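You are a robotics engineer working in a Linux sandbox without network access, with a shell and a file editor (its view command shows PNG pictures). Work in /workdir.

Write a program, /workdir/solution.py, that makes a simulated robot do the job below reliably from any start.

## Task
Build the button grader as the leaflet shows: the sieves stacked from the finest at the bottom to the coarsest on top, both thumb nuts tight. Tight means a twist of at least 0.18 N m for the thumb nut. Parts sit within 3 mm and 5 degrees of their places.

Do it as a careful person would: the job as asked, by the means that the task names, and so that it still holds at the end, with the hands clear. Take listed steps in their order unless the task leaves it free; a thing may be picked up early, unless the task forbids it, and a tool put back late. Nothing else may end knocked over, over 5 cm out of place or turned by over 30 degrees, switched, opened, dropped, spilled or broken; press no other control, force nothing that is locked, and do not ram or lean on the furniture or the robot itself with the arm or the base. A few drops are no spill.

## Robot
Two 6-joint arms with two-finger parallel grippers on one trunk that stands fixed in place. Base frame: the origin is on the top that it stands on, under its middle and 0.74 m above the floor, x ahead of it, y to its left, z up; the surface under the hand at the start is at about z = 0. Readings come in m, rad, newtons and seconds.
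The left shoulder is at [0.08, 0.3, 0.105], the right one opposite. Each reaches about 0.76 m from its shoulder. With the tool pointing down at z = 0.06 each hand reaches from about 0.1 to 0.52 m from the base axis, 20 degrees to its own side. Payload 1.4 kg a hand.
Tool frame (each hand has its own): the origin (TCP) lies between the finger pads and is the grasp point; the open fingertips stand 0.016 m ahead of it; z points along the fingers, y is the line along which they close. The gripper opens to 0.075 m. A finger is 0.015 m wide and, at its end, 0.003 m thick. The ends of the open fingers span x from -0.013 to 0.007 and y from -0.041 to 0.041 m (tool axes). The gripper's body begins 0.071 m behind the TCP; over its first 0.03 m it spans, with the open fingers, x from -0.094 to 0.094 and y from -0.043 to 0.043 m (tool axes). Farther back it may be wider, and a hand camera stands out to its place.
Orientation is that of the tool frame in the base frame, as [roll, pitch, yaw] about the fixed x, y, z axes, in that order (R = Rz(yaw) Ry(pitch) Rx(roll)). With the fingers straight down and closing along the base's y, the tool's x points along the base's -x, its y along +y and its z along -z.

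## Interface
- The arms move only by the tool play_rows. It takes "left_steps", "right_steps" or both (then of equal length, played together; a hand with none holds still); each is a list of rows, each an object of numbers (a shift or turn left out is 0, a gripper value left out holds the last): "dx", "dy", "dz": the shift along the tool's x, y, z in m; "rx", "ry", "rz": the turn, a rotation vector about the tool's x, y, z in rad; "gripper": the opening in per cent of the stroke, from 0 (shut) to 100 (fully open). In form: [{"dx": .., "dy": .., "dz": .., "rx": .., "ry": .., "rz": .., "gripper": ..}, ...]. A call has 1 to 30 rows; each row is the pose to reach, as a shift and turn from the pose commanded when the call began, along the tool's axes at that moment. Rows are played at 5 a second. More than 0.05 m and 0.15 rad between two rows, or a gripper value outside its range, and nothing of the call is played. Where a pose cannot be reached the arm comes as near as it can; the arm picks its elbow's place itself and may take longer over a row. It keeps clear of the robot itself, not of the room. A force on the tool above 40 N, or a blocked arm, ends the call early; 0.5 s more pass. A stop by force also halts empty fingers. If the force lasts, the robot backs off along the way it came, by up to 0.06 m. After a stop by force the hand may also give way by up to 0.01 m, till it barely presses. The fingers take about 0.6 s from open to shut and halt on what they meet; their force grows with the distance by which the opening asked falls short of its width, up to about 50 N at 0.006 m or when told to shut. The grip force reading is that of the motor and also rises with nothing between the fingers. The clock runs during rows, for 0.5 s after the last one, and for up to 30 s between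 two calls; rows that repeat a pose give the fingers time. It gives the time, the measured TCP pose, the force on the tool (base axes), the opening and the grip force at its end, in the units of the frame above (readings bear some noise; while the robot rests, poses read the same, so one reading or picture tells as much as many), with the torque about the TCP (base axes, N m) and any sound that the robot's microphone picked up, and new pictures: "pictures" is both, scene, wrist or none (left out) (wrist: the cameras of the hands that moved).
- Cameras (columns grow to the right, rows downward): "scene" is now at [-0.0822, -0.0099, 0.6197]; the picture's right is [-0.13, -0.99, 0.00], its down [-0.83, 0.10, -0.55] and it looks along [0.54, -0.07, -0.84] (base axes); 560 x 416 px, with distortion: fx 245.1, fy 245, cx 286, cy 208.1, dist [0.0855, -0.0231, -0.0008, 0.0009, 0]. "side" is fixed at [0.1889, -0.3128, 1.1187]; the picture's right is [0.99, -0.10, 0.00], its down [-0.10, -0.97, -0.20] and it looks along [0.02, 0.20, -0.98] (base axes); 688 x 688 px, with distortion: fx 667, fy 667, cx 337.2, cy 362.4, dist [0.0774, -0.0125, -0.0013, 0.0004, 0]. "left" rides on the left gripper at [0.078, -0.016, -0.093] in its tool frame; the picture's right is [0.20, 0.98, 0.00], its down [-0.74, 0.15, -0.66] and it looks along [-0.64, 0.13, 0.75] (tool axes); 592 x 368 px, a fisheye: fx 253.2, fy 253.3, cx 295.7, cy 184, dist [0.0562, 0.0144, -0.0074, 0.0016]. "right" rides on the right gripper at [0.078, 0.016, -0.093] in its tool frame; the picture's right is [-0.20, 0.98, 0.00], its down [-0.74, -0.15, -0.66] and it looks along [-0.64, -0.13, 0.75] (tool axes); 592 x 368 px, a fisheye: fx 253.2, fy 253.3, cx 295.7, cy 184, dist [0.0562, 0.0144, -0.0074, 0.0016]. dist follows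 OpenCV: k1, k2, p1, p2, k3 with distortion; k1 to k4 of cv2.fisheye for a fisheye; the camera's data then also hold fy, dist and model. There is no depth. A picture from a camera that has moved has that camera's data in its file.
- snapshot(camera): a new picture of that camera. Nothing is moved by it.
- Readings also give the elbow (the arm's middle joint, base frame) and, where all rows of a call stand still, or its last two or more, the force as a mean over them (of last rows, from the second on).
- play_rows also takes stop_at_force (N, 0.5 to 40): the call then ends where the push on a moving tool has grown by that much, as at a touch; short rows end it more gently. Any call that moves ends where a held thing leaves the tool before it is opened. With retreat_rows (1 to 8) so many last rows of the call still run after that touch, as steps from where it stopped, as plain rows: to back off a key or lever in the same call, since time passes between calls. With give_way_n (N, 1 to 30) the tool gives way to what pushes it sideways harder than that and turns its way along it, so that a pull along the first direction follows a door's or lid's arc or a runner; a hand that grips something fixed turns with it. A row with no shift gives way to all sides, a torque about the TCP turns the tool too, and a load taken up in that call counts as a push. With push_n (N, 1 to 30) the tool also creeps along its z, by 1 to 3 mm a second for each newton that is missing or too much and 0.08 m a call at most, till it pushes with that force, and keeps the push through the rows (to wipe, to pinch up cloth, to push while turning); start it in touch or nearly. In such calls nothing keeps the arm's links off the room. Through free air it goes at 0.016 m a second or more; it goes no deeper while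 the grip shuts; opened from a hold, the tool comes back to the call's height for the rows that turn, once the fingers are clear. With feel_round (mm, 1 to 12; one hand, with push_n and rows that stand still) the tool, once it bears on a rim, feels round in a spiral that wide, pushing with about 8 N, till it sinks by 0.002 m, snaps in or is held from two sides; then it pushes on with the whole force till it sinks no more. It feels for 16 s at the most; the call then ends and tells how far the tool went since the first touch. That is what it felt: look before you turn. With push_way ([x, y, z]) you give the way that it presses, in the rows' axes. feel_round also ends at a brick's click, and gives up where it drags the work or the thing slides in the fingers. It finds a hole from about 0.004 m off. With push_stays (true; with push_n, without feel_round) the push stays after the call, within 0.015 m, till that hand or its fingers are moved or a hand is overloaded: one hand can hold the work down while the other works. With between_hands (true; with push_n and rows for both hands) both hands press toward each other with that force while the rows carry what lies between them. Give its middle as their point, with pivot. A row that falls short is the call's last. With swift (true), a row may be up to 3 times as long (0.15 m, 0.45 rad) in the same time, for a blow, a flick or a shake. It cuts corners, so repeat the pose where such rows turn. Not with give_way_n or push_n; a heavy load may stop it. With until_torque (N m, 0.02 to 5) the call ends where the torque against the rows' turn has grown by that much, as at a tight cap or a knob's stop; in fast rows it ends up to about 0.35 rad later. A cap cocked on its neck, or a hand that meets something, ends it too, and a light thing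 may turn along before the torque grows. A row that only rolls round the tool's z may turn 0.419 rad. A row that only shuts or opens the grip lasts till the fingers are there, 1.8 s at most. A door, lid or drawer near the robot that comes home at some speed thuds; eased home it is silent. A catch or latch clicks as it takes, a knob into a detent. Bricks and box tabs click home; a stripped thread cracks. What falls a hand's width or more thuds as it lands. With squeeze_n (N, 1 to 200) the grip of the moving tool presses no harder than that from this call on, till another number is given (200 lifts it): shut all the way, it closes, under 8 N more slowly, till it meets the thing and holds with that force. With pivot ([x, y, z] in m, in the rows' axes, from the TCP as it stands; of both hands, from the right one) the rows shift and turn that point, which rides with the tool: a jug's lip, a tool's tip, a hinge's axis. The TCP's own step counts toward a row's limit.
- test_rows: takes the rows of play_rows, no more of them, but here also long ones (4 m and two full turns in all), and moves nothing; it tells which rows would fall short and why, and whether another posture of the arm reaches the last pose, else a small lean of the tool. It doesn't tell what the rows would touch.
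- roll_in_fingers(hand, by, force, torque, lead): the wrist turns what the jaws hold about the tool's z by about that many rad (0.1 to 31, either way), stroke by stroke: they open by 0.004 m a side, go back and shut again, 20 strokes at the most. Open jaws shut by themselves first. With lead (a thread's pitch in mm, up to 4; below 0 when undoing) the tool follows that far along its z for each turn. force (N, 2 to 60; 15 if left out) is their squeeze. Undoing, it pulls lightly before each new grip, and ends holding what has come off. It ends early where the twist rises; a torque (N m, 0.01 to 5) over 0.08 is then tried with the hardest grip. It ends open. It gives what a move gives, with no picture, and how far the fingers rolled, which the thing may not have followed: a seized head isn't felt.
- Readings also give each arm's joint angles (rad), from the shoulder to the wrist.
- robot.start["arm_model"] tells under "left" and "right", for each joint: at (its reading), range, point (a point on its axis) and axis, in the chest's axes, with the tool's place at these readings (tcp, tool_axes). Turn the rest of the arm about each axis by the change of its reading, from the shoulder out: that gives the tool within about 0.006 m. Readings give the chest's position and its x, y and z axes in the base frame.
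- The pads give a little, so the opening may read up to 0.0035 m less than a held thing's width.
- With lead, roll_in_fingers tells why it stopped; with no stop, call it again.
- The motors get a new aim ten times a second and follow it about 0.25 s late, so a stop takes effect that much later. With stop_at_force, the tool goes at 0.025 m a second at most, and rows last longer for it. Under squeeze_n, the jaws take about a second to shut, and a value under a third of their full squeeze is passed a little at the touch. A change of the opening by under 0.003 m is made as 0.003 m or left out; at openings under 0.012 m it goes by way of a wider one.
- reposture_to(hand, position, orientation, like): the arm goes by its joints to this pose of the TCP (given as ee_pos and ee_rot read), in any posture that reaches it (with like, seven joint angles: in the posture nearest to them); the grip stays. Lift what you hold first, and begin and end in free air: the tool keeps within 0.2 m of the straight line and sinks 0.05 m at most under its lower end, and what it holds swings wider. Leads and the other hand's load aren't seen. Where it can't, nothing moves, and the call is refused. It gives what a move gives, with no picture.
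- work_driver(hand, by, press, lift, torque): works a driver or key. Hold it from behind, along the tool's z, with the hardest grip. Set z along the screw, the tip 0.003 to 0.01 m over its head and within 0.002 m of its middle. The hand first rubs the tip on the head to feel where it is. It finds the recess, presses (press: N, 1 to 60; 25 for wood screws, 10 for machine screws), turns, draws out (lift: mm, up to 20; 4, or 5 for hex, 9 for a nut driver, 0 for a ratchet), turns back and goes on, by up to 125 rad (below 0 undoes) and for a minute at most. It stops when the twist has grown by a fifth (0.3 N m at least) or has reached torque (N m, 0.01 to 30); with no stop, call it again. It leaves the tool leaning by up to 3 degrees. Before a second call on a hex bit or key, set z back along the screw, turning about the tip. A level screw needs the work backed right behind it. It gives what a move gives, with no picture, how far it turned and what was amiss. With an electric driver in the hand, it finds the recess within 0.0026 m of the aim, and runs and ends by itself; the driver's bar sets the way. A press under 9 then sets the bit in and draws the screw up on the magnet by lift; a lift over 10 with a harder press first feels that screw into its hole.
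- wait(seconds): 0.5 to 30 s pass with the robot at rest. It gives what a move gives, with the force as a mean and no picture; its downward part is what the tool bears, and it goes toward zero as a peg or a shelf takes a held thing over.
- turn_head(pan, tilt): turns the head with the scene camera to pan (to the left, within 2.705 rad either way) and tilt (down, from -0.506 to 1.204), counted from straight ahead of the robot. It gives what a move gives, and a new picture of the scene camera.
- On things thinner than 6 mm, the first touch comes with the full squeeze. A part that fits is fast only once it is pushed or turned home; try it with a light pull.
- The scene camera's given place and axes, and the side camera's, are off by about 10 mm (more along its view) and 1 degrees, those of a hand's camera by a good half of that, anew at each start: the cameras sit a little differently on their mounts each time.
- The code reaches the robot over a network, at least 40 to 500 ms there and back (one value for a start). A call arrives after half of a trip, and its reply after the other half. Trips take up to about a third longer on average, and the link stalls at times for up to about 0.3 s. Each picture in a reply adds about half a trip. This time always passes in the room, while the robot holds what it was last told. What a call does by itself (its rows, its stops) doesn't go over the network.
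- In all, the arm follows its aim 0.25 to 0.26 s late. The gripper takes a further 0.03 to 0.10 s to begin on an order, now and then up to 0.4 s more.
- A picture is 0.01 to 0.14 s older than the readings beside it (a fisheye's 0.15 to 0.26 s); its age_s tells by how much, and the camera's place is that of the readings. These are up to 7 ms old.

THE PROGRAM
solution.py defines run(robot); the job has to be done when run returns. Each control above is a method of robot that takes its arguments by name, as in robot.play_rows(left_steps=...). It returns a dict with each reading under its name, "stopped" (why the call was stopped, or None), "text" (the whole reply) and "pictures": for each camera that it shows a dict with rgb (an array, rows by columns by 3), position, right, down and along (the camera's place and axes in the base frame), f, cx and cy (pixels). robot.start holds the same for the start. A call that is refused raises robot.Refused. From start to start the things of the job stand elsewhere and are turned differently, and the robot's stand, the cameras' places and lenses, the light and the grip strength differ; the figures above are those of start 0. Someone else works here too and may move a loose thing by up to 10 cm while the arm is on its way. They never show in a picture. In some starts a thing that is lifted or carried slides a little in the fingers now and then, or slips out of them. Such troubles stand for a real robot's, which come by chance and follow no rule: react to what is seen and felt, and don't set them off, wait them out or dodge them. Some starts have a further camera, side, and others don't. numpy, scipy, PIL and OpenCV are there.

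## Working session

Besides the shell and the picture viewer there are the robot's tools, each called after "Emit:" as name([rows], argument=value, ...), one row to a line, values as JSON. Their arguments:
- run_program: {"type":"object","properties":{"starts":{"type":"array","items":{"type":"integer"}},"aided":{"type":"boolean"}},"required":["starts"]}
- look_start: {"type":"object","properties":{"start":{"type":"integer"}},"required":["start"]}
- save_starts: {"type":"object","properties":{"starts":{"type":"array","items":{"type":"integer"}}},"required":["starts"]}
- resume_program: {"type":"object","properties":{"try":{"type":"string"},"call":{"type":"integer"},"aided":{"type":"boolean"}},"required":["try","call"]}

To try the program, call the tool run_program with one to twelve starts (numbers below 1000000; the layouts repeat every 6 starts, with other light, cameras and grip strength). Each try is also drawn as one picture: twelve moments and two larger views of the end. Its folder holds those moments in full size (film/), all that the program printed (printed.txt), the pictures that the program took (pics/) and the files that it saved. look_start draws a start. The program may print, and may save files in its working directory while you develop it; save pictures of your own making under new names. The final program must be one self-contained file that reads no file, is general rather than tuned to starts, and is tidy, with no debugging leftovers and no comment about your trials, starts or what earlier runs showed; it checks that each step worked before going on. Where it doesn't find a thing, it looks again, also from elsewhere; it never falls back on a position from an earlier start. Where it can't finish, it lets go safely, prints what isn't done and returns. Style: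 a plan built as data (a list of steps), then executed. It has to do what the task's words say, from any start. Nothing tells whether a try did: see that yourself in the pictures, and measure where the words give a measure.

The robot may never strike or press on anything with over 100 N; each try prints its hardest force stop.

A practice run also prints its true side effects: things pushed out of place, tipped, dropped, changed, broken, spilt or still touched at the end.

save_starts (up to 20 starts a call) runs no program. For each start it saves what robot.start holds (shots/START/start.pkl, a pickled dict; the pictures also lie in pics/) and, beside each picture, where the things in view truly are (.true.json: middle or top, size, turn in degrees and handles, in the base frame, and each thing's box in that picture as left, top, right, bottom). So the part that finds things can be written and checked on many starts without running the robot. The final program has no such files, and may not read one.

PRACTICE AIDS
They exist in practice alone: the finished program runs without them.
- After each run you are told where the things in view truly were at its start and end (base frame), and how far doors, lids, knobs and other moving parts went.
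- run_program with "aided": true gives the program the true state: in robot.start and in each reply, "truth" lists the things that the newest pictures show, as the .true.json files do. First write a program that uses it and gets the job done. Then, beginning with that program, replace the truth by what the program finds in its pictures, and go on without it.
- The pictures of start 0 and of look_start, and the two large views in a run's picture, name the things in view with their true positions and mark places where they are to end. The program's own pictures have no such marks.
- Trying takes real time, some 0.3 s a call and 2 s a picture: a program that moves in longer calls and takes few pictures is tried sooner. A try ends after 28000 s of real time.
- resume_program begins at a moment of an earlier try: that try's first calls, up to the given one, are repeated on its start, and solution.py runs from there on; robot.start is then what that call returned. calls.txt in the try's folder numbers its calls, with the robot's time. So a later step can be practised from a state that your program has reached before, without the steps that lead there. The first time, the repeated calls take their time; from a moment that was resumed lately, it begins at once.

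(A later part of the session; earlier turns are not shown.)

```bash
cd /workdir && cat src/e_scene.py
```

```text
# ---------------------------------------------------------------- where everything is

STATES = 6 * 21
FOUND = 0.45
STARTS = np.random.default_rng(0).normal(size=(100, 9))
OFFSET_SPREAD = np.array([1.0, 2.0, 3.0, 3.0, 2.5, 2.5]) * DEG
PLAY_SPREAD = np.array([0.22, 0.25, 0.35, 0.4, 0.35, 0.4]) * DEG
LOOSENESS = np.array([0.11, 0.03, 0.03, 0.09, 0.16, 0.12]) * DEG
TABLE_FROM, TABLE_TO, CELL = np.array([0.0, -0.72]), np.array([0.7, 0.72]), 2 * MM


class Filter:
    """A Kalman filter whose state is handed out in blocks of six."""

    def __init__(self):
        self.x, self.P, self.used = np.zeros(STATES), np.zeros((STATES, STATES)), 0

    def allot(self, deviations):
        at = slice(self.used, self.used + 6)
        self.used += 6
        self.loosen(at, deviations)
        return at

    def saved(self):
        return self.x.copy(), self.P.copy()

    def restore(self, saved):
        self.x[:], self.P[:] = saved

    def loosen(self, at, deviations):
        self.P[at, at] += np.diag(np.square(deviations))

    def fade(self, at, kept, deviations):
        self.x[at] *= kept
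        self.P[at] *= np.reshape(kept, (-1, 1))
        self.P[:, at] *= kept
        self.loosen(at, deviations * np.sqrt(1 - np.square(kept)))

    def whiten(self, slopes):
        """How slopes @ state, and the whole state, follow from six independent unknowns of deviation 1."""
        shared = self.P @ slopes.T
        variances, axes = np.linalg.eigh(slopes @ shared)
        deviations = np.sqrt(np.maximum(variances, 1e-12))
        return axes * deviations, shared @ axes / deviations


class Ground:
    pose = np.eye(4)
    slopes = np.zeros((6, STATES))


class Hand:
    """The true place of an arm's tool: its readings, a constant offset of each joint, and a play that comes and goes."""

    def __init__(self, estimate, arm):
        self.arm = arm
        self.offset, self.play = estimate.allot(OFFSET_SPREAD), estimate.allot(PLAY_SPREAD)
        arm.offset, arm.play = estimate.x[self.offset], estimate.x[self.play]

    @property
    def pose(self):
        return self.arm.tool

    @property
    def slopes(self):
        T, J = (a[0] for a in self.arm.chain.jacobian(self.arm.joints))
        slopes = np.zeros((6, STATES))
        slopes[:, self.offset] = slopes[:, self.play] = adjoint(pose(T[:3, 3])) @ J
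        return slopes


class Frame:
    """A pose that is estimated relative to a parent."""

    def __init__(self, estimate):
        self.estimate, self.at = estimate, estimate.allot(np.zeros(6))
        self.parent, self.nominal = None, np.eye(4)

    @property
    def local(self):
        return self.nominal @ twist(self.estimate.x[self.at])

    @property
    def pose(self):
        return self.parent.pose @ self.local

    @property
    def slopes(self):
        slopes = self.parent.slopes.copy()
        slopes[:, self.at] += adjoint(self.pose)
        return slopes

    @property
    def doubt(self):
        return np.sqrt(np.diag(self.estimate.P[self.at, self.at])[:3].max())

    def put(self, parent, local, deviations):
        self.parent, self.nominal = parent, local
        self.estimate.fade(self.at, np.zeros(6), deviations)

    def loosen(self, deviations):
        self.estimate.loosen(self.at, deviations)

    def hang_on(self, parent, yaw=0.0):
        """Stay in place, with axes turned by yaw, but ride with another parent from now on."""
        T, change = self.pose @ flat(0, 0, 0, yaw), np.eye(STATES)
        change[self.at] = adjoint(inverse(T)) @ (self.slopes - parent.slopes)
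        self.estimate.P = change @ self.estimate.P @ change.T
        self.estimate.x[self.at] = 0
        self.parent, self.nominal = parent, inverse(parent.pose) @ T

    def expect(self, local, deviations):
        """Take it as known that the pose is near this one."""
        shared = self.estimate.P[:, self.at]
        gain = shared @ np.linalg.inv(shared[self.at] + np.diag(np.square(deviations)))
        self.estimate.x += gain @ twist_of(inverse(self.local) @ local)
        self.estimate.P -= gain @ shared.T


class Camera(Frame):
    def __init__(self, estimate):
        super().__init__(estimate)
        self.cast = np.zeros(2, np.float32)


class Thing(Frame):
    def __init__(self, estimate, name, shape):
        super().__init__(estimate)
        self.name, self.shape, self.known = name, shape, False


class Fingers:
    """The edges of a hand's own fingers, by which its camera is calibrated."""

    EDGES = np.array([[[[6.6, -2.8, 15.3], [7.0, -7.5, -11.6]], [[7.0, -7.5, -11.6], [7.1, -25.5, -54.0]],
                       [[7.1, -25.5, -54.0], [6.1, -25.8, -61.1]], [[-4.2, 0.7, 16.1], [-52.8, -2.5, -38.4]]],
                      [[[7.0, 3.5, 12.3], [7.4, 7.4, -11.9]], [[7.4, 7.4, -11.9], [7.0, 23.3, -49.1]],
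                       [[7.0, 23.3, -49.1], [5.8, 24.2, -68.5]], [[-4.1, -0.5, 15.2], [-52.5, 2.4, -38.6]]]]) * MM
    HULLS = [np.array([[7, 0, 16], [7, 3, 16], [-4, 0, 16], [-4, 3, 16], [7, 7.5, -12], [7, 0, -12], [-30, 0, -12], [-30, 7.5, -12]]) * MM,
             np.array([[7, 7.5, -12], [7, 0, -12], [-30, 0, -12], [7, 26, -54], [7, 26, -71], [7, 0, -71], [-53, 0, -38],
                       [-95, 0, -56], [-60, 0, -71], [-50, 26, -60]]) * MM]
    PLATE = np.array([[7, -62, -65], [7, 62, -65], [7, -62, -95], [7, 62, -95], [-60, -62, -65], [-60, 62, -65]]) * MM
    ORIGIN = np.array([-1.4, 0, 0]) * MM

    def __init__(self, hand):
        self.hand, self.shape = hand, self

    @property
    def pose(self):
        return self.hand.pose

    @property
    def slopes(self):
        return self.hand.slopes

    def outline(self, eye):
        arm, rows = self.hand.arm, []
        for way, edges in zip((-1, 1), self.EDGES):
            for (a, b), count, out in zip(edges, (8, 14, 4, 14), (way, way, way, -way)):
                rows += [[p + (0, way * arm.opening / 2, 0), (b - a) / count, (0, out, 0)] for p in between(0.85 * a + 0.15 * b, 0.15 * a + 0.85 * b, count)]
        rows = np.array(rows) * (1, arm.side, 1)
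        return rows[:, 0] + self.ORIGIN, rows[:, 1], rows[:, 2], np.tile(np.r_[COLOURS["finger"], FINGER], (len(rows), 1))

    def hulls(self):
        return [self.PLATE] + [(hull + self.ORIGIN + (0, self.hand.arm.opening / 2, 0)) * (1, way, 1) for hull in self.HULLS for way in (-1, 1)]


class Stack:
    """The base and the parts on it as one rigid thing, for a first loose fit."""

    solids, radius, height = (), BASE.radius, BASE.height

    def __init__(self, base, parts):
        self.base, self.parts, self.shape = base, parts, self

    @property
    def pose(self):
        return self.base.pose

    @property
    def slopes(self):
        return self.base.slopes

    def outline(self, eye):
        found = [np.hstack(self.base.shape.outline(eye))]
        for part in self.parts:
            T = part.local
            points, steps, outs, marks = part.shape.outline(apply(inverse(T), eye))
            found.append(np.c_[apply(T, points), steps @ T[:3, :3].T, outs @ T[:3, :3].T, marks])
        return np.split(np.vstack(found), [3, 6, 9], axis=1)


class Trace:
    """The part of a thing's outline that a view should show."""

    def __init__(self, view, thing, others):
        T, C = thing.pose, view.camera.pose
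        points, steps, outs, marks = thing.shape.outline(apply(inverse(T), C[:3, 3]))
        points = apply(T, points)
        pixels, slopes = view.lens.slopes(apply(inverse(C), points))
        slopes = slopes @ C[:3, :3].T
        along, out = (np.einsum("nkj,nj->nk", slopes, v @ T[:3, :3].T) for v in (steps, outs))
        normals = unit(along[:, ::-1] * (1, -1))
        normals *= np.sign((normals * out).sum(1, keepdims=True))
        push = np.einsum("nk,nkj->nj", normals, slopes)
        sharp = (marks[:, 7] != CREASE) | (norm(push) * MM > 0.8)
        keep = sharp & view.shows(pixels) & ~hidden(C[:3, 3], points, others)
        self.pixels, self.normals, self.marks = pixels[keep], normals[keep], marks[keep]
        self.rows = np.hstack([push, np.cross(points, push)])[keep]
        self.weights = (np.minimum(1.0, norm(along) / 4) * np.where(points[:, 2] < 1.5 * MM, 0.15, 1.0))[keep]
        self.share = keep.sum() / sharp.sum()
        self.slopes = thing.slopes - view.camera.slopes


def consensus(rows, guess, spots, worth, weights, reach):
    """From several starts, the unknowns that put rows @ unknowns on the best of the spots round a guess.

    Gives them, their covariance, and the share of the rows that have found an edge."""
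    share, spots, eye = weights / weights.sum(), spots + guess[:, None], np.eye(rows.shape[1])
    weights = weights / 0.35 ** 2
    scatter = np.linalg.cholesky(np.linalg.inv(eye + rows.T @ (share[:, None] * rows) * (4.0 / reach) ** 2))
    unknowns = np.linalg.solve(eye + rows.T @ (weights[:, None] * rows), rows.T @ (weights * guess))
    unknowns = unknowns + np.vstack([0 * eye[0], STARTS[:int(8 * max(0, reach - 3))] @ scatter.T])
    for width in np.geomspace(max(0.8, reach / 4), 0.8, 6):
        misses = spots - (unknowns @ rows.T)[..., None]
        fits = worth / (1 + (misses / width) ** 2)
        nearest = fits.argmax(2)[..., None]
        fit, miss = (np.take_along_axis(a, nearest, 2)[..., 0] for a in (fits, misses))
        pulls = weights * np.sqrt(fit) / (1 + (miss / width) ** 2) * (0.8 / width) ** 2
        certainty = eye + np.einsum("kn,ni->kin", pulls, rows) @ rows
        step = np.linalg.solve(certainty, ((pulls * miss) @ rows - unknowns)[..., None])[..., 0]
        unknowns = unknowns + step
    best = np.argmax(60 * fit @ share - 0.5 * (unknowns ** 2).sum(1))
    return unknowns[best], np.linalg.inv(certainty[best]), ((fit[best] > 0) & (np.abs(miss[best]) < 1.2)) @ share


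def hidden(eye, points, things):
    blocked = np.zeros(len(points), bool)
    for thing in things:
        T = inverse(thing.pose)
        blocked |= thing.shape.blocks(apply(T, eye), apply(T, points))
    return blocked


class Scene:
    """Keeps the cameras' calibration and the parts' poses, and fits them to the outlines in pictures."""

    def __init__(self, arms):
        self.estimate = Filter()
        self.hands = {name: Hand(self.estimate, arm) for name, arm in arms.items()}
        self.cameras = {name: Camera(self.estimate) for name in HANDS + ("scene",)}
        for name, hand in self.hands.items():
            self.cameras[name].put(hand, hand.arm.mount, spread(6, 10, 0.7, 0.7))
        shapes = {"base": BASE, **SIEVES, "bar": BAR, "lid": LID, "pan": PAN,
                  "left nut": NUT, "right nut": NUT, "left washer": WASHER, "right washer": WASHER}
        self.things = {name: Thing(self.estimate, name, shape) for name, shape in shapes.items()}
        self.base = self.things["base"]

    def moved(self, arm, travel):
        play = self.hands[arm.name].play
        self.estimate.fade(play, np.exp(-travel / (20 * DEG)), PLAY_SPREAD)
        self.estimate.loosen(play, np.minimum(0.5 * travel, LOOSENESS))

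    def sort_pairs(self):
        """Name the two washers and the two nuts by the sides on which they lie."""
        for kind in ("washer", "nut"):
            names = [f"{side} {kind}" for side in HANDS]
            pair = sorted((self.things[name] for name in names), key=lambda t: (self.base.pose - t.pose)[1, 3] if t.known else 0.0)
            for name, thing in zip(names, pair):
                self.things[name], thing.name = thing, name

    def known(self):
        return [thing for thing in self.things.values() if thing.known]

    def placed(self):
        return [thing for thing in self.things.values() if thing.parent is not None]

    def view(self, name, picture):
        camera = self.cameras[name]
        if name == "scene":
            given = pose(picture["position"], nearest_rotation(np.column_stack([picture[k] for k in ("right", "down", "along")])))
            if camera.parent is None or not np.allclose(given, camera.nominal, atol=MM):
                camera.put(Ground, given, spread(8, 14, 0.9, 0.9))
        view = View(picture, camera)
        for other, hand in self.hands.items():
            centres, radii = balls(hand.arm, hand.arm.joints, hand.arm.opening)
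            hulls = [apply(inverse(camera.pose) @ hand.pose, hull) for hull in Fingers(hand).hulls()]
            coarse = np.ones(len(radii), bool)
            if other == name or hand.arm.held and name in HANDS and unit(np.vstack(hulls))[:, 2].min() > 0.2:
                coarse[ARM_BALLS.stop:None if other == name else -len(GRIPPER_BALLS)] = False
                for hull in hulls:
                    view.cover_hull(hull, 3 if other == name else 2)
            view.cover_balls(centres[0, coarse], radii[coarse] + 4 * MM)
        view.expose()
        return view

    def in_front(self, view, thing):
        """The other things that may hide some of this one."""
        eye = view.camera.pose[:3, 3]

        def cone(t):
            middle = apply(t.pose, UP * t.shape.height / 2) - eye
            size = np.hypot(t.shape.radius, t.shape.height / 2)
            return unit(middle), np.arcsin(size / norm(middle)) if size < norm(middle) else np.pi

        way, width = cone(thing)
        return [t for t in self.known() if t is not thing and np.arccos(np.clip(cone(t)[0] @ way, -1, 1)) < width + cone(t)[1]]

    def best_shift(self, view, trace, radius):
        step = max(1.5, radius / 9)
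        shifts = step * np.mgrid[-9:10, -9:10].reshape(2, -1).T
        shifts = shifts[norm(shifts) <= radius]
        some = slice(None, None, 1 + len(trace.pixels) // 70)
        pixels = trace.pixels[some] + shifts[:, None]
        score = (view.contrast(pixels, trace.normals[some], trace.marks[some], max(1.5, 0.7 * step)) * view.shows(pixels)) @ trace.weights[some]
        return shifts[np.argmax(score * (1 - 0.2 * (norm(shifts) / radius) ** 2))], step

    def align(self, view, thing, others, reaches, shift=np.zeros(2)):
        """Fit the state to a thing's edges; gives the share of them that is there, and the change of the covariance.

        The fit allows for blur, and takes no distance from the size of a small part in the camera's own hand."""
        x, arm = self.estimate.x, view.camera.parent.arm if view.camera.parent is not Ground else None
        prior, sight = x.copy(), np.zeros(3)
        if arm and thing is arm.held and thing.shape.radius < 0.02:
            sight = apply(thing.pose, UP * thing.shape.height / 2) - view.camera.pose[:3, 3]
        for reach in reaches:
            trace = Trace(view, thing, others)
            if len(trace.pixels) < 8:
                return 0.0, 0.0
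            root, effect = self.estimate.whiten(trace.slopes)
            spots, worth = view.edges(trace.pixels + shift, trace.normals, trace.marks, reach)
            guess, shift = trace.rows @ trace.slopes @ (x - prior) + trace.normals @ shift, np.zeros(2)
            blurs = 0.3 * np.stack([trace.marks[:, 7] != CREASE, trace.marks[:, 7] == CREASE, trace.rows[:, :3] @ sight / 2], 1)
            weights = trace.weights * min(1.0, (1.0 if isinstance(thing, Stack) else 16.0) / trace.weights.sum())
            unknowns, doubt, support = consensus(np.c_[trace.rows @ root, blurs], guess, spots, worth, weights, reach)
            x[:] = prior + effect @ unknowns[:6]
        return support, effect @ (np.eye(6) - doubt[:6, :6]) @ effect.T

    def resemblance(self, view, thing, others):
        """How well the faces of a thing have their colours, at the worst."""
        T, eye, worst = thing.pose, view.camera.pose[:3, 3], 1.0
        for solid in thing.shape.solids:
            points = apply(T, solid.face)
            pixels = view.pixels(points)
            seen = view.shows(pixels) & ~hidden(eye, points, others + [thing])
            if seen.mean() > 0.4 and solid.top < 0.1 and unit(eye - points[0]) @ T[:3, 2] > thing.shape.sheen:
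                worst = min(worst, view.likeness(sample(view.rgb, pixels[seen]), solid.tint).mean())
        return worst

    def has_its_floor(self, view, thing):
        """The pan and the white sieve differ in little but the mesh."""
        if thing.shape not in (PAN, SIEVES["white"]):
            return True
        points = apply(thing.pose, np.vstack([circle(r * MM, 6 * MM, r) for r in (15, 25, 35)]))
        pixels = view.pixels(points)
        seen = view.shows(pixels) & ~hidden(view.camera.pose[:3, 3], points, self.in_front(view, thing) + [thing])
        steps = np.diff(np.log(sample(view.rgb, pixels).sum(-1) + 10))[seen[1:] & seen[:-1]]
        return len(steps) > 15 and (steps.std() < 0.09) == (thing.shape is PAN)

    def match(self, view, thing, widest=60.0, keep=True):
        """Look for a thing where it should be; gives a score from 0 to 1, or None if the view cannot show it."""
        others = self.in_front(view, thing)
        trace = Trace(view, thing, others)
        if trace.weights.sum() < 3.5 or len(trace.pixels) < 10:
            return None
        scatter = trace.rows @ trace.slopes
        radius = min(widest, 2 + 3.5 * np.sqrt(((scatter @ self.estimate.P) * scatter).sum(1).mean()))
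        shift, step = self.best_shift(view, trace, radius)
        prior = self.estimate.x.copy()
        support, change = self.align(view, thing, others, [min(radius, 4 + np.ptp(trace.pixels, axis=0).max() / 16, 16.0), 3.0, 2.0], shift)
        score = support * min(1.0, 2.5 * self.resemblance(view, thing, others))
        if keep and score > FOUND:
            self.estimate.P -= change
        else:
            self.estimate.x[:] = prior
        return score if score > FOUND or trace.share > 0.5 else None

    def match_base(self, view):
        """Like match, led by the parts on the base; a poor fit is tried again with more play in the camera's hand."""
        steady = [thing for thing in self.known() if thing.parent is self.base and thing.doubt < 1.5 * MM]
        hand, before, best = view.camera.parent, self.estimate.saved(), (-1.0, None, None)
        ample = hand is not Ground and Trace(view, self.base, self.in_front(view, self.base)).weights.sum() > 20
        for play in (0, 2, 3) if ample else (0,):
            self.estimate.restore(before)
            if play:
                self.estimate.loosen(hand.play, play * PLAY_SPREAD)
            if steady:
                self.match(view, Stack(self.base, steady))
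            score = self.match(view, self.base)
            best = max(best, (max(score or 0.0, FOUND) - 0.03 * play, score, self.estimate.saved()), key=lambda b: b[0])
            if best[0] > 0.7:
                break
        self.estimate.restore(best[2])
        return best[1]

    def built(self):
        """The base, what is on it, and what the hands hold."""
        return [thing for thing in self.known() if thing is self.base or thing.parent is not Ground]

    def observe(self, view, things):
        """Fit those of the things that a view shows; gives their scores."""
        scores = {thing: self.match_base(view) if thing is self.base else self.match(view, thing) for thing in things}
        return {thing: score for thing, score in scores.items() if score is not None}

    def inspect(self, view, search):
        """Fit all that a view shows, and seek the loose things that are gone from their places, or all that are lost."""
        scores, eye = self.observe(view, self.known()), view.camera.pose[:3, 3]
        gone = [thing for thing, score in scores.items()
                if score < 0.25 and thing not in self.built() and unit(eye - thing.pose[:3, 3])[2] > 0.5]
        for thing in gone:
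            self.lose(thing)
        for thing in self.things.values():
            if not thing.known and (search or thing in gone):
                scores[thing] = self.search(view, thing)
        return scores

    def drift(self):
        """Allow for what may have shifted since the last look."""
        for thing in self.known():
            if thing is self.base:
                thing.loosen(spread(0.15, 0.0, 0.0, 0.05))
            elif thing.parent is Ground:
                thing.loosen(spread(0.3, 0.0, 0.0, 0.2 * bool(thing.shape.period)))

    def lose(self, thing):
        """Mark a thing as to be sought; till it is found, its last place counts as taken."""
        thing.put(Ground, flat(*thing.pose[:2, 3], 0.0, yaw_of(thing.pose)), np.zeros(6))
        thing.known = False

    def calibrate(self, name, picture):
        """Fit a hand camera's mount to the fingers, seen against a plain background."""
        view, prior = View(picture, self.cameras[name]), self.estimate.x.copy()
        view.expose()
        support, change = self.align(view, Fingers(self.hands[name]), [], [36.0, 28.0, 20.0, 12.0, 8.0, 5.0, 3.0, 2.0])
        if support > 0.7:
            self.estimate.P -= change
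        else:
            self.estimate.x[:] = prior
        return support

    def plan_view(self, view, height):
        """The picture as seen from above at a height, and the cells of it that nothing known takes up."""
        grid = np.stack(np.meshgrid(*(np.arange(a, b, CELL) for a, b in zip(TABLE_FROM, TABLE_TO)), [height], indexing="ij"), -1)[:, :, 0]
        pixels, eye = view.pixels(grid), view.camera.pose[:3, 3]
        free = view.clear.copy()
        for thing in self.known():
            for solid in thing.shape.solids:
                hull = np.clip(view.pixels(apply(thing.pose, solid.creases[::3, 0])), -4000, 4000)
                cv2.fillConvexPoly(free, cv2.convexHull(np.round(hull).astype(np.int32)), 0)
        usable = (norm(grid[..., :2] - eye[:2]) < 2.5 * (eye[2] - height)) & (norm(grid[..., :2]) > 0.08)
        for hand in self.hands.values():
            usable &= (np.abs(grid[..., :2] - hand.arm.chain.foot) > (0.05, 0.115)).any(-1)
        return grid, sample(view.rgb, pixels), (sample(free, np.round(pixels)) > 0) & usable

    def balance(self, view):
        """Take a camera's colour cast from the table top."""
        _, rgb, free = self.plan_view(view, 0.0)
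        off = hue_of(rgb[free]) - TABLE_HUE
        off = off[norm(off) < 0.045]
        if len(off) > 2000:
            view.camera.cast = np.median(off, axis=0).astype(np.float32)

    def candidates(self, view, shape, count=3):
        solid = shape.solids[0]
        grid, rgb, free = self.plan_view(view, solid.top)
        likeness = (view.likeness(rgb, solid.tint) * free).astype(np.float32)
        reach = int(shape.radius / CELL) + 10
        around = np.stack(np.meshgrid(*[np.arange(-reach, reach + 1) * CELL] * 2, [solid.top - HAIR], indexing="ij"), -1)[:, :, 0]
        yaws, scores = np.arange(0, shape.period + 1e-3, 7.5 * DEG), []
        for yaw in yaws:
            distance = solid.distance(apply(flat(0, 0, 0, -yaw), around))
            face, halo = distance < 0.5 * MM, (distance > 6 * MM) & (distance < 16 * MM)
            scores.append(cv2.filter2D(likeness, -1, face / face.sum() - 0.8 * halo / halo.sum(), borderType=cv2.BORDER_CONSTANT))
        border = (distance > 4 * MM) & (norm(around[..., :2]) > shape.solids[0].face[:, 0].max() * (not shape.period))
        table, seen = (cv2.filter2D(layer.astype(np.float32), -1, border / border.sum(), borderType=cv2.BORDER_CONSTANT)
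                       for layer in (view.likeness(rgb, COLOURS["table"]) * free, free))
        score, found = np.max(scores, axis=0) * (table > 0.35 * seen + 0.08), []
        while len(found) < count and score.max() > 0.12:
            at = np.unravel_index(score.argmax(), score.shape)
            found.append(flat(*grid[at][:2], 0.0, yaws[np.argmax([s[at] for s in scores])]))
            score[norm(grid - grid[at]) < 0.02] = 0
        return found

    def search(self, view, thing):
        """Look for a lost thing all over the table; gives the score with which it was found, or 0."""
        best, vague = (0.6, None), spread(25, 0.1, 0.1, 6 if thing.shape.period else 0)
        parent, local = thing.parent, thing.local
        for guess in self.candidates(view, thing.shape):
            thing.put(Ground, guess, vague)
            if self.has_its_floor(view, thing):
                chance = 1.4 / max(4.0, Trace(view, thing, self.in_front(view, thing)).weights.sum())
                best = max(best, ((self.match(view, thing, 8.0, keep=False) or 0.0) - chance, guess), key=lambda b: b[0])
        if best[1] is None:
            thing.put(parent, local, np.zeros(6))
            return 0.0
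        thing.put(Ground, best[1], vague)
        thing.known = True
        return self.match(view, thing, 8.0) or 0.0
```

```bash
cd /workdir && cat src/c_shapes.py src/h_plan.py dev/harness.py
```

```text
# ---------------------------------------------------------------- the parts

# Hue at a blurred border, full hue, spread of the hue, least and greatest brightness relative to the picture's.
COLOURS = {name: np.array(values, np.float32) for name, values in {
    "yellow": (0.025, -0.12, 0.09, -0.32, 0.04, 0.2, 3.0),
    "green": (-0.13, -0.055, -0.30, -0.22, 0.04, 0.1, 2.0),
    "white": (-0.02, 0.022, 0.0, 0.0, 0.018, 0.65, 5.0),
    "blue": (-0.08, 0.16, -0.12, 0.40, 0.035, 0.1, 2.0),
    "orange": (0.11, -0.04, 0.30, -0.17, 0.04, 0.2, 3.0),
    "red": (0.13, 0.03, 0.50, 0.02, 0.04, 0.1, 2.0),
    "grey": (-0.035, 0.038, -0.015, 0.015, 0.013, 0.35, 2.0),
    "steel": (-0.03, 0.035, 0.0, 0.0, 0.022, 0.4, 5.0),
    "black": (-0.04, 0.05, 0.0, 0.0, 0.035, 0.01, 0.35),
    "glossy": (-0.04, 0.05, 0.0, 0.0, 0.035, 0.01, 0.65),
    "finger": (-0.02, 0.02, 0.0, 0.0, 0.06, 0.01, 0.6),
    "moss": (-0.08, 0.01, -0.11, -0.04, 0.022, 0.2, 0.8),
    "table": (-0.045, 0.055, -0.065, 0.08, 0.02, 0.35, 1.8),
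    "wood": (0.04, -0.06, 0.12, -0.14, 0.028, 0.3, 2.0),
    "brass": (0.025, -0.11, 0.10, -0.30, 0.04, 0.15, 3.0)}.items()}
HAIR = 0.2 * MM
# Kinds of edge: where a colour ends, where a top face meets a darker wall, and the outline of a finger.
BORDER, CREASE, FINGER = range(3)


class Tube:
    """An upright cylinder, hollow if it has an inner radius; sizes in mm."""

    def __init__(self, tint, radius, bottom, top, inner=0.0, x=0.0, crisp=False):
        self.tint, self.crisp = COLOURS[tint], crisp
        self.radius, self.inner, self.bottom, self.top = radius * MM, inner * MM, bottom * MM, top * MM
        self.centre = np.array([x * MM, 0, 0])
        rows = []
        for r, way in ((self.radius, 1), (self.inner, -1))[:2 if inner else 1]:
            out = circle(1.0, 0.0, int(np.clip(r / MM * 2, 16, 80)))
            for z, up in ((self.bottom, -1), (self.top, 1)):
                rows.append(np.stack([self.centre + r * out + z * UP, way * out, 0 * out + up * UP,
                                      np.cross(UP, out) * 2 * np.pi * r / len(out)], 1))
        self.creases = np.vstack(rows)
        rings = [(radius + inner) / 2] if inner else [0.3 * radius, 0.7 * radius]
        self.face = self.centre + np.vstack([circle(r * MM, self.top, 16) for r in rings])

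    def flanks(self, eye):
        away = eye - self.centre
        count = int(2 + (self.top - self.bottom) / (4 * MM))
        step = (self.top - self.bottom) / count
        angles = np.arctan2(away[1], away[0]) + np.array([-1, 1]) * np.arccos(min(1.0, self.radius / norm(away[:2])))
        out = np.repeat(np.stack([np.cos(angles), np.sin(angles), np.zeros(2)], 1), count, 0)
        heights = np.tile(self.bottom + step * (np.arange(count) + 0.5), 2)
        return np.stack([self.centre + self.radius * out + np.outer(heights, UP), out, out, 0 * out + step * UP], 1)

    def blocks(self, eye, points):
        ray = points - eye + 1e-9
        a, b = (self.bottom + HAIR - eye[2]) / ray[:, 2], (self.top - HAIR - eye[2]) / ray[:, 2]
        enter, leave = np.maximum(np.minimum(a, b), 0), np.minimum(np.maximum(a, b), 1)
        start, ray = (eye - self.centre)[:2], ray[:, :2]
        nearest = np.clip(-(ray @ start) / (ray * ray).sum(1), enter, np.maximum(enter, leave))
        least, first, last = (norm(start + t[:, None] * ray) for t in (nearest, enter, leave))
        return (enter < leave) & (least < self.radius - HAIR) & (np.maximum(first, last) > self.inner + HAIR * bool(self.inner))

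    def distance(self, points):
        r = norm((points - self.centre)[..., :2])
        side = np.maximum(r - self.radius, self.inner - r if self.inner else -1.0)
        up = np.maximum(points[..., 2] - self.top, self.bottom - points[..., 2])
        return np.hypot(np.maximum(side, 0), np.maximum(up, 0)) + np.minimum(np.maximum(side, up), 0)


class Slab:
    """A level box about the part's axis; sizes in mm."""

    def __init__(self, tint, length, width, bottom, top):
        self.tint, self.crisp = COLOURS[tint], True
        self.top = top * MM
        self.centre = np.array([0, 0, (bottom + top) / 2]) * MM
        self.half = np.array([length, width, top - bottom]) * MM / 2
        rows = []
        for along, a, b in (np.roll(np.eye(3), k, 0) for k in range(3)):
            count = int(2 + self.half @ along / (2.5 * MM))
            spots = np.outer((2 * np.arange(count) + 1) / count - 1, along)
            for i, j in itertools.product((-1, 1), repeat=2):
                rows.append(np.stack([self.centre + (spots + i * a + j * b) * self.half, 0 * spots + i * a, 0 * spots + j * b,
                                      0 * spots + along * self.half * 2 / count], 1))
        self.creases = np.vstack(rows)
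        self.face = self.centre + self.half * np.array(list(itertools.product(np.linspace(-0.9, 0.9, 12), (-0.6, 0, 0.6), (1,))))

    def flanks(self, eye):
        return np.zeros((0, 4, 3))

    def blocks(self, eye, points):
        ray = points - eye + 1e-9
        a, b = (self.centre - self.half + HAIR - eye) / ray, (self.centre + self.half - HAIR - eye) / ray
        return np.maximum(np.minimum(a, b).max(1), 0) < np.minimum(np.maximum(a, b).min(1), 1)

    def distance(self, points):
        beyond = np.abs(points - self.centre) - self.half
        return norm(np.maximum(beyond, 0)) + np.minimum(beyond.max(-1), 0)


class Shape:
    """A part as solids above its underside; the first solid is the one that it is sought by.

    A top face that is seen at a slope flatter than sheen mirrors the room and has no colour of its own."""

    def __init__(self, *solids, period=0.0, sheen=0.0):
        self.solids = solids
        self.period, self.sheen = period, sheen
        self.corners = np.vstack([s.creases[::3, 0] for s in solids])
        self.height = self.corners[:, 2].max()
        self.radius = norm(self.corners[:, :2]).max()

    def blocks(self, eye, points):
        return np.any([s.blocks(eye, points) for s in self.solids], axis=0)

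    def distance(self, points):
        return np.min([s.distance(points) for s in self.solids], axis=0)

    def outline(self, eye):
        """The edges that an eye sees: points, steps along, ways out of the lit side, colours, and kinds."""
        found = []
        for solid in self.solids:
            rows = np.vstack([solid.creases, solid.flanks(eye)])
            facing = np.einsum("nkj,nj->nk", rows[:, 1:3], unit(eye - rows[:, 0]))
            border = (facing.prod(1) < 0) | (np.arange(len(rows)) >= len(solid.creases))
            lit = (rows[:, 1:3, 2] * facing > 0.1).any(1) & (rows[:, 1:3, 2].max(1) > 0)
            chosen = (border | lit & (facing.min(1) > 0.1)) & ((rows[:, 2, 2] <= 0) | (np.abs(facing[:, 1]) >= self.sheen))
            rows, border, lit = rows[chosen], border[chosen], lit[chosen]
            points, steps, normals = rows[:, 0], rows[:, 3], rows[:, 1] + rows[:, 2]
            out = unit(np.cross(steps, points - eye))
            out *= np.sign((out * (normals - np.outer(2.0 * ~border, UP))).sum(1, keepdims=True))
            past = eye + 4 * (points - eye + 0.005 * out * norm(points - eye)[:, None])
            alike = np.any([other.blocks(eye, past) for other in self.solids if other.tint is solid.tint], axis=0)
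            kinds = np.where(border & ~alike, BORDER, CREASE)
            keep = ~self.blocks(eye, points) & ((kinds == BORDER) | lit & solid.crisp)
            found.append(np.c_[points, steps, out, np.tile(solid.tint, (len(points), 1)), kinds][keep])
        return np.split(np.vstack(found), [3, 6, 9], axis=1)


POST_X, PLATE_TOP, SHOULDER, STUD_TOP, SPIGOT = 86.0, 8.0, 202.0, 237.0, 6.0
SIEVE_COLOURS = ("yellow", "green", "white", "blue", "orange", "red")

BASE = Shape(Slab("moss", 214.2, 127.6, 0, 8.3), Tube("moss", 54.6, 4, 13.5, inner=52.1, crisp=True),
             *(Tube("steel", 7.0, 0, SHOULDER, x=x) for x in (-POST_X, POST_X)),
             *(Tube("steel", 3.8, SHOULDER, STUD_TOP - 0.5, x=x) for x in (-POST_X, POST_X)), period=np.pi)
PAN = Shape(Tube("grey", 49.8, 0.5, 25.2, inner=47.1, crisp=True), Tube("grey", 47.1, 0.5, 3), Tube("grey", 10, 0.5, 3))
LID = Shape(Tube("grey", 49.8, 7, 9, crisp=True), Tube("grey", 45.7, 0, 7), Tube("glossy", 11.9, 9, 27.2))
BAR = Shape(Slab("wood", 207.6, 27.3, 0, 13.9), period=np.pi)
WASHER = Shape(Tube("black", 11.4, 0.2, 9.6, crisp=True))
NUT = Shape(Tube("brass", 15.75, 0.6, 16.9), sheen=0.33)
SIEVES = {tint: Shape(Tube(tint, 49.8, 5.9, 29.5, inner=46.8, crisp=True), Tube(tint, 45.8, 0, 6, inner=42.9)) for tint in SIEVE_COLOURS}


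# ---------------------------------------------------------------- the plan

TRIES = 7
STUDS = {"left": POST_X, "right": -POST_X}
NUT_SEATS = {side: Seat(226, 8, sweep=60, x=x) for side, x in STUDS.items()}
PLAN = [
    *((f"calibrate the {side} camera", Worker.calibrate, side) for side in HANDS),
    ("find the parts", Worker.survey),
    ("set the pan into the ring", Worker.install, "pan", Seat(8.7, 4), Worker.nest),
    *((f"stack the {tint} sieve", Worker.install, tint, Seat(28.7 + 24 * k, SPIGOT, 45.7, 5), Worker.nest)
      for k, tint in enumerate(SIEVE_COLOURS)),
    ("put the lid on", Worker.install, "lid", Seat(172.7, SPIGOT, 45.7, 5), Worker.nest),
    ("put the bar over the studs", Worker.install, "bar", Seat(SHOULDER, STUD_TOP - SHOULDER), Worker.slip_on),
    *((f"put the {side} washer on", Worker.install, f"{side} washer", Seat(216, STUD_TOP - 216, x=x), Worker.slip_on)
      for side, x in STUDS.items()),
    *((f"start the {side} nut", Worker.install, f"{side} nut", seat, Worker.start_nut) for side, seat in NUT_SEATS.items()),
    *((f"tighten the {side} nut", Worker.tighten, f"{side} nut", seat) for side, seat in NUT_SEATS.items()),
    ("take the hands clear", Worker.retire),
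]


def attempt(worker, what, action, *arguments):
    """Carry out one step, with fresh tries where it goes wrong; tells whether it is done."""
    for worker.failures in range(TRIES):
        try:
            if worker.failures:
                worker.recover()
            action(worker, *arguments)
            return True
        except (Trouble, worker.robot.Refused) as trouble:
            print(f"Trying to {what}: {trouble}.")
    return False


def execute(worker, plan):
    for done, step in enumerate(plan):
        if not attempt(worker, *step):
            attempt(worker, "let go safely", Worker.retire)
            print("Not done: " + "; ".join(what for what, *_ in plan[done:]) + ".")
            return
    print("The grader is built.")


def run(robot):
    execute(Worker(robot), PLAN)


# ================================================================ development harness
import io, pickle, time, traceback, os, glob
np.set_printoptions(precision=1, suppress=True, linewidth=220, floatmode="fixed")
TRUE = {'grader base': 'base', 'catch pan': 'pan', 'sieve': 'sieve', 'grader lid': 'lid', 'clamp bar': 'bar', 'rubber washer': 'washer', 'thumb nut': 'nut'}
G = globals()


def _names():
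    out = {k: v for k, v in G.items() if isinstance(v, (type, Shape)) and (isinstance(v, Shape) or v.__module__ == Shape.__module__)}
    out.update({'sieve ' + k: v for k, v in SIEVES.items()})
    return out


def freeze(obj):
    names = {id(v): k for k, v in _names().items()}

    class P(pickle.Pickler):
        def persistent_id(self, o):
            return 'robot' if isinstance(o, Spy) else names.get(id(o))
    f = io.BytesIO()
    P(f).dump(obj)
    return f.getvalue()


def thaw(data, robot=None):
    names = {**_names(), 'robot': robot}

    class U(pickle.Unpickler):
        def persistent_load(self, k):
            return names[k]
    w = U(io.BytesIO(data)).load()
    for hand in w.scene.hands.values():
        hand.arm.offset, hand.arm.play = w.scene.estimate.x[hand.offset], w.scene.estimate.x[hand.play]
    return w


class Spy:
    def __init__(self, robot, calls=0):
        self.robot, self.start, self.Refused = robot, robot.start, robot.Refused
        self.calls, self.truth, self.time, self.pics, self.worker, self.trail = calls, [], 0.0, 0, None, []

    def __getattr__(self, name):
        def call(**kw):
            self.calls += 1
            reply = getattr(self.robot, name)(**kw)
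            self.time = reply.get('time', self.time)
            self.trail.append((self.calls, name, kw,
                               {k: v for k, v in reply.items() if k not in ('pictures', 'text', 'truth')}))
            if reply.get('stopped'):
                log('STOPPED', reply['stopped'])
            if reply.get('sound'):
                log('SOUND', reply['sound'])
            if name == 'snapshot':
                self.pics += 1
                self.truth = reply.get('truth') or []
                if CONFIG.get('keep', True):
                    pic = reply['pictures'][kw['camera']]
                    with open('looks.pkl', 'ab') as f:
                        pickle.dump(dict(call=self.calls, cam=kw['camera'], pic={k: v for k, v in pic.items() if k != 'rgb'},
                                         png=cv2.imencode('.png', pic['rgb'][..., ::-1])[1], truth=self.truth, state=freeze(self.worker)), f)
            return reply
        return call


def log(*a):
    with open('log.txt', 'a') as f:
        _print(f'[{SPY.calls} {SPY.time:.0f}s]', *a, file=f)


def say(*a, _print=print):
    log(*a)
    _print(f'[{SPY.calls}]', *a)


_print, print = print, say


def true_of(thing):
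    kind = 'sieve' if thing.name in SIEVES else thing.name.split()[-1]
    c = apply(thing.pose, UP * thing.shape.height / 2)
    some = [t for t in SPY.truth if TRUE.get(t['name']) == kind]
    return (min(some, key=lambda t: norm(c - t['centre'])), c) if some else (None, c)


def err_of(thing):
    t, c = true_of(thing)
    if t is None:
        return '-'
    e = f"{(c - t['centre']) * 1000} tilt {lean_of(thing.pose) / DEG:.1f}/{t['tilt']}"
    return e + (f" yaw {wrap(yaw_of(thing.pose) / DEG - t['yaw'], 180):.1f}" if thing.shape.period else '')


def show(a):
    if isinstance(a, np.ndarray) and a.shape == (6,):
        return np.r_[a[:3] * 1000, a[3:] / DEG]
    return round(float(a), 2) if isinstance(a, (float, np.floating)) else a


def note(self, *what):
    log('  ', *map(show, what))


def look(self, *names, _look=Worker.look, **kw):
    scores = _look(self, *names, **kw)
    focus = [a.held for a in self.arms.values() if a.held] + [self.base] + ([FOCUS[0]] if FOCUS else [])
    log('   look', *names, ' '.join(f'{t.name}:{s:.2f}' for t, s in scores.items() if t in focus or s < 0.6), '|', *(f'{t.name} {err_of(t)};' for t in dict.fromkeys(focus) if t.known))
    return scores


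def pick(self, thing, *a, _pick=Worker.pick, **kw):
    FOCUS[:] = [thing]
    return _pick(self, thing, *a, **kw)


def follow(self, arm, path, *a, _follow=Body.follow, **kw):
    q, lag = arm.joints, arm.lag
    _follow(self, arm, path, *a, **kw)
    if CONFIG.get('joints'):
        log('     want', np.round((path[-1] - q) / DEG, 2).tolist(), 'over', np.round((arm.joints - path[-1]) / DEG, 2).tolist(),
            'lag', np.round(lag / DEG, 2).tolist(), np.round(arm.lag / DEG, 2).tolist())


def track(self, arm, nut, seat, _track=Worker.track):
    FOCUS[:] = [nut]
    _track(self, arm, nut, seat)
    t, b = true_of(nut)[0], true_of(self.base)[0]
    if t:
        log('   nut true', t['centre'], t.get('yaw'), 'base', b and b['centre'], b and b.get('yaw'))


Worker.track = track
Body.follow = follow
FOCUS = []
Worker.note, Worker.look, Worker.pick = note, look, pick


def attempt(worker, *step, _attempt=attempt):
    k = next((k for k, s in enumerate(PLAN) if s[0] == step[0]), None)
    if k is not None:
        pickle.dump((k, freeze(worker)), open(f'ck_{SPY.calls}.pkl', 'wb'))
    log(f'STEP {k} {step[0]} t={SPY.time:.0f} pics={SPY.pics} cpu={time.process_time():.0f} real={time.time() - SPY.t0:.0f}')
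    return _attempt(worker, *step)


def upgrade(worker):
    for arm in worker.arms.values():
        arm.__dict__.setdefault('way', np.zeros(6))
        arm.vigour = np.ones((2, 6))
    T = worker.things
    if 'nut 1' in T:
        for kind in ('nut', 'washer'):
            T['left ' + kind], T['right ' + kind] = T.pop(kind + ' 1'), T.pop(kind + ' 2')
        worker.scene.sort_pairs()


def run(robot):
    global SPY
    first = 0
    if CONFIG.get('resume'):
        folder, call = CONFIG['resume']
        if isinstance(folder, dict):
            folder, call = folder[min(folder, key=lambda t: abs(t - robot.start['time']))]
        SPY = Spy(robot, call)
        first, data = pickle.load(open(f'/workdir/runs/{folder}/ck_{call}.pkl', 'rb'))
        worker = thaw(data, SPY)
        first = CONFIG.get('first', first)
        for k, v in dict(homes={}, failures=0).items():
            worker.__dict__.setdefault(k, v)
        upgrade(worker)
    else:
        SPY = Spy(robot)
        worker = Worker(SPY)
    SPY.worker, SPY.t0 = worker, time.time()
    try:
        if 'experiment' in G:
            return experiment(worker)
        execute(worker, PLAN[first:CONFIG.get('last')])
        pickle.dump((CONFIG.get('last'), freeze(worker)), open(f'ck_{SPY.calls}.pkl', 'wb'))
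        say(f'END t={SPY.time:.0f} pics={SPY.pics} cpu={time.process_time():.0f} real={time.time() - SPY.t0:.0f}')
    except Exception:
        say(traceback.format_exc()[-900:])
    finally:
        pickle.dump(SPY.trail, open('trail.pkl', 'wb'))
```

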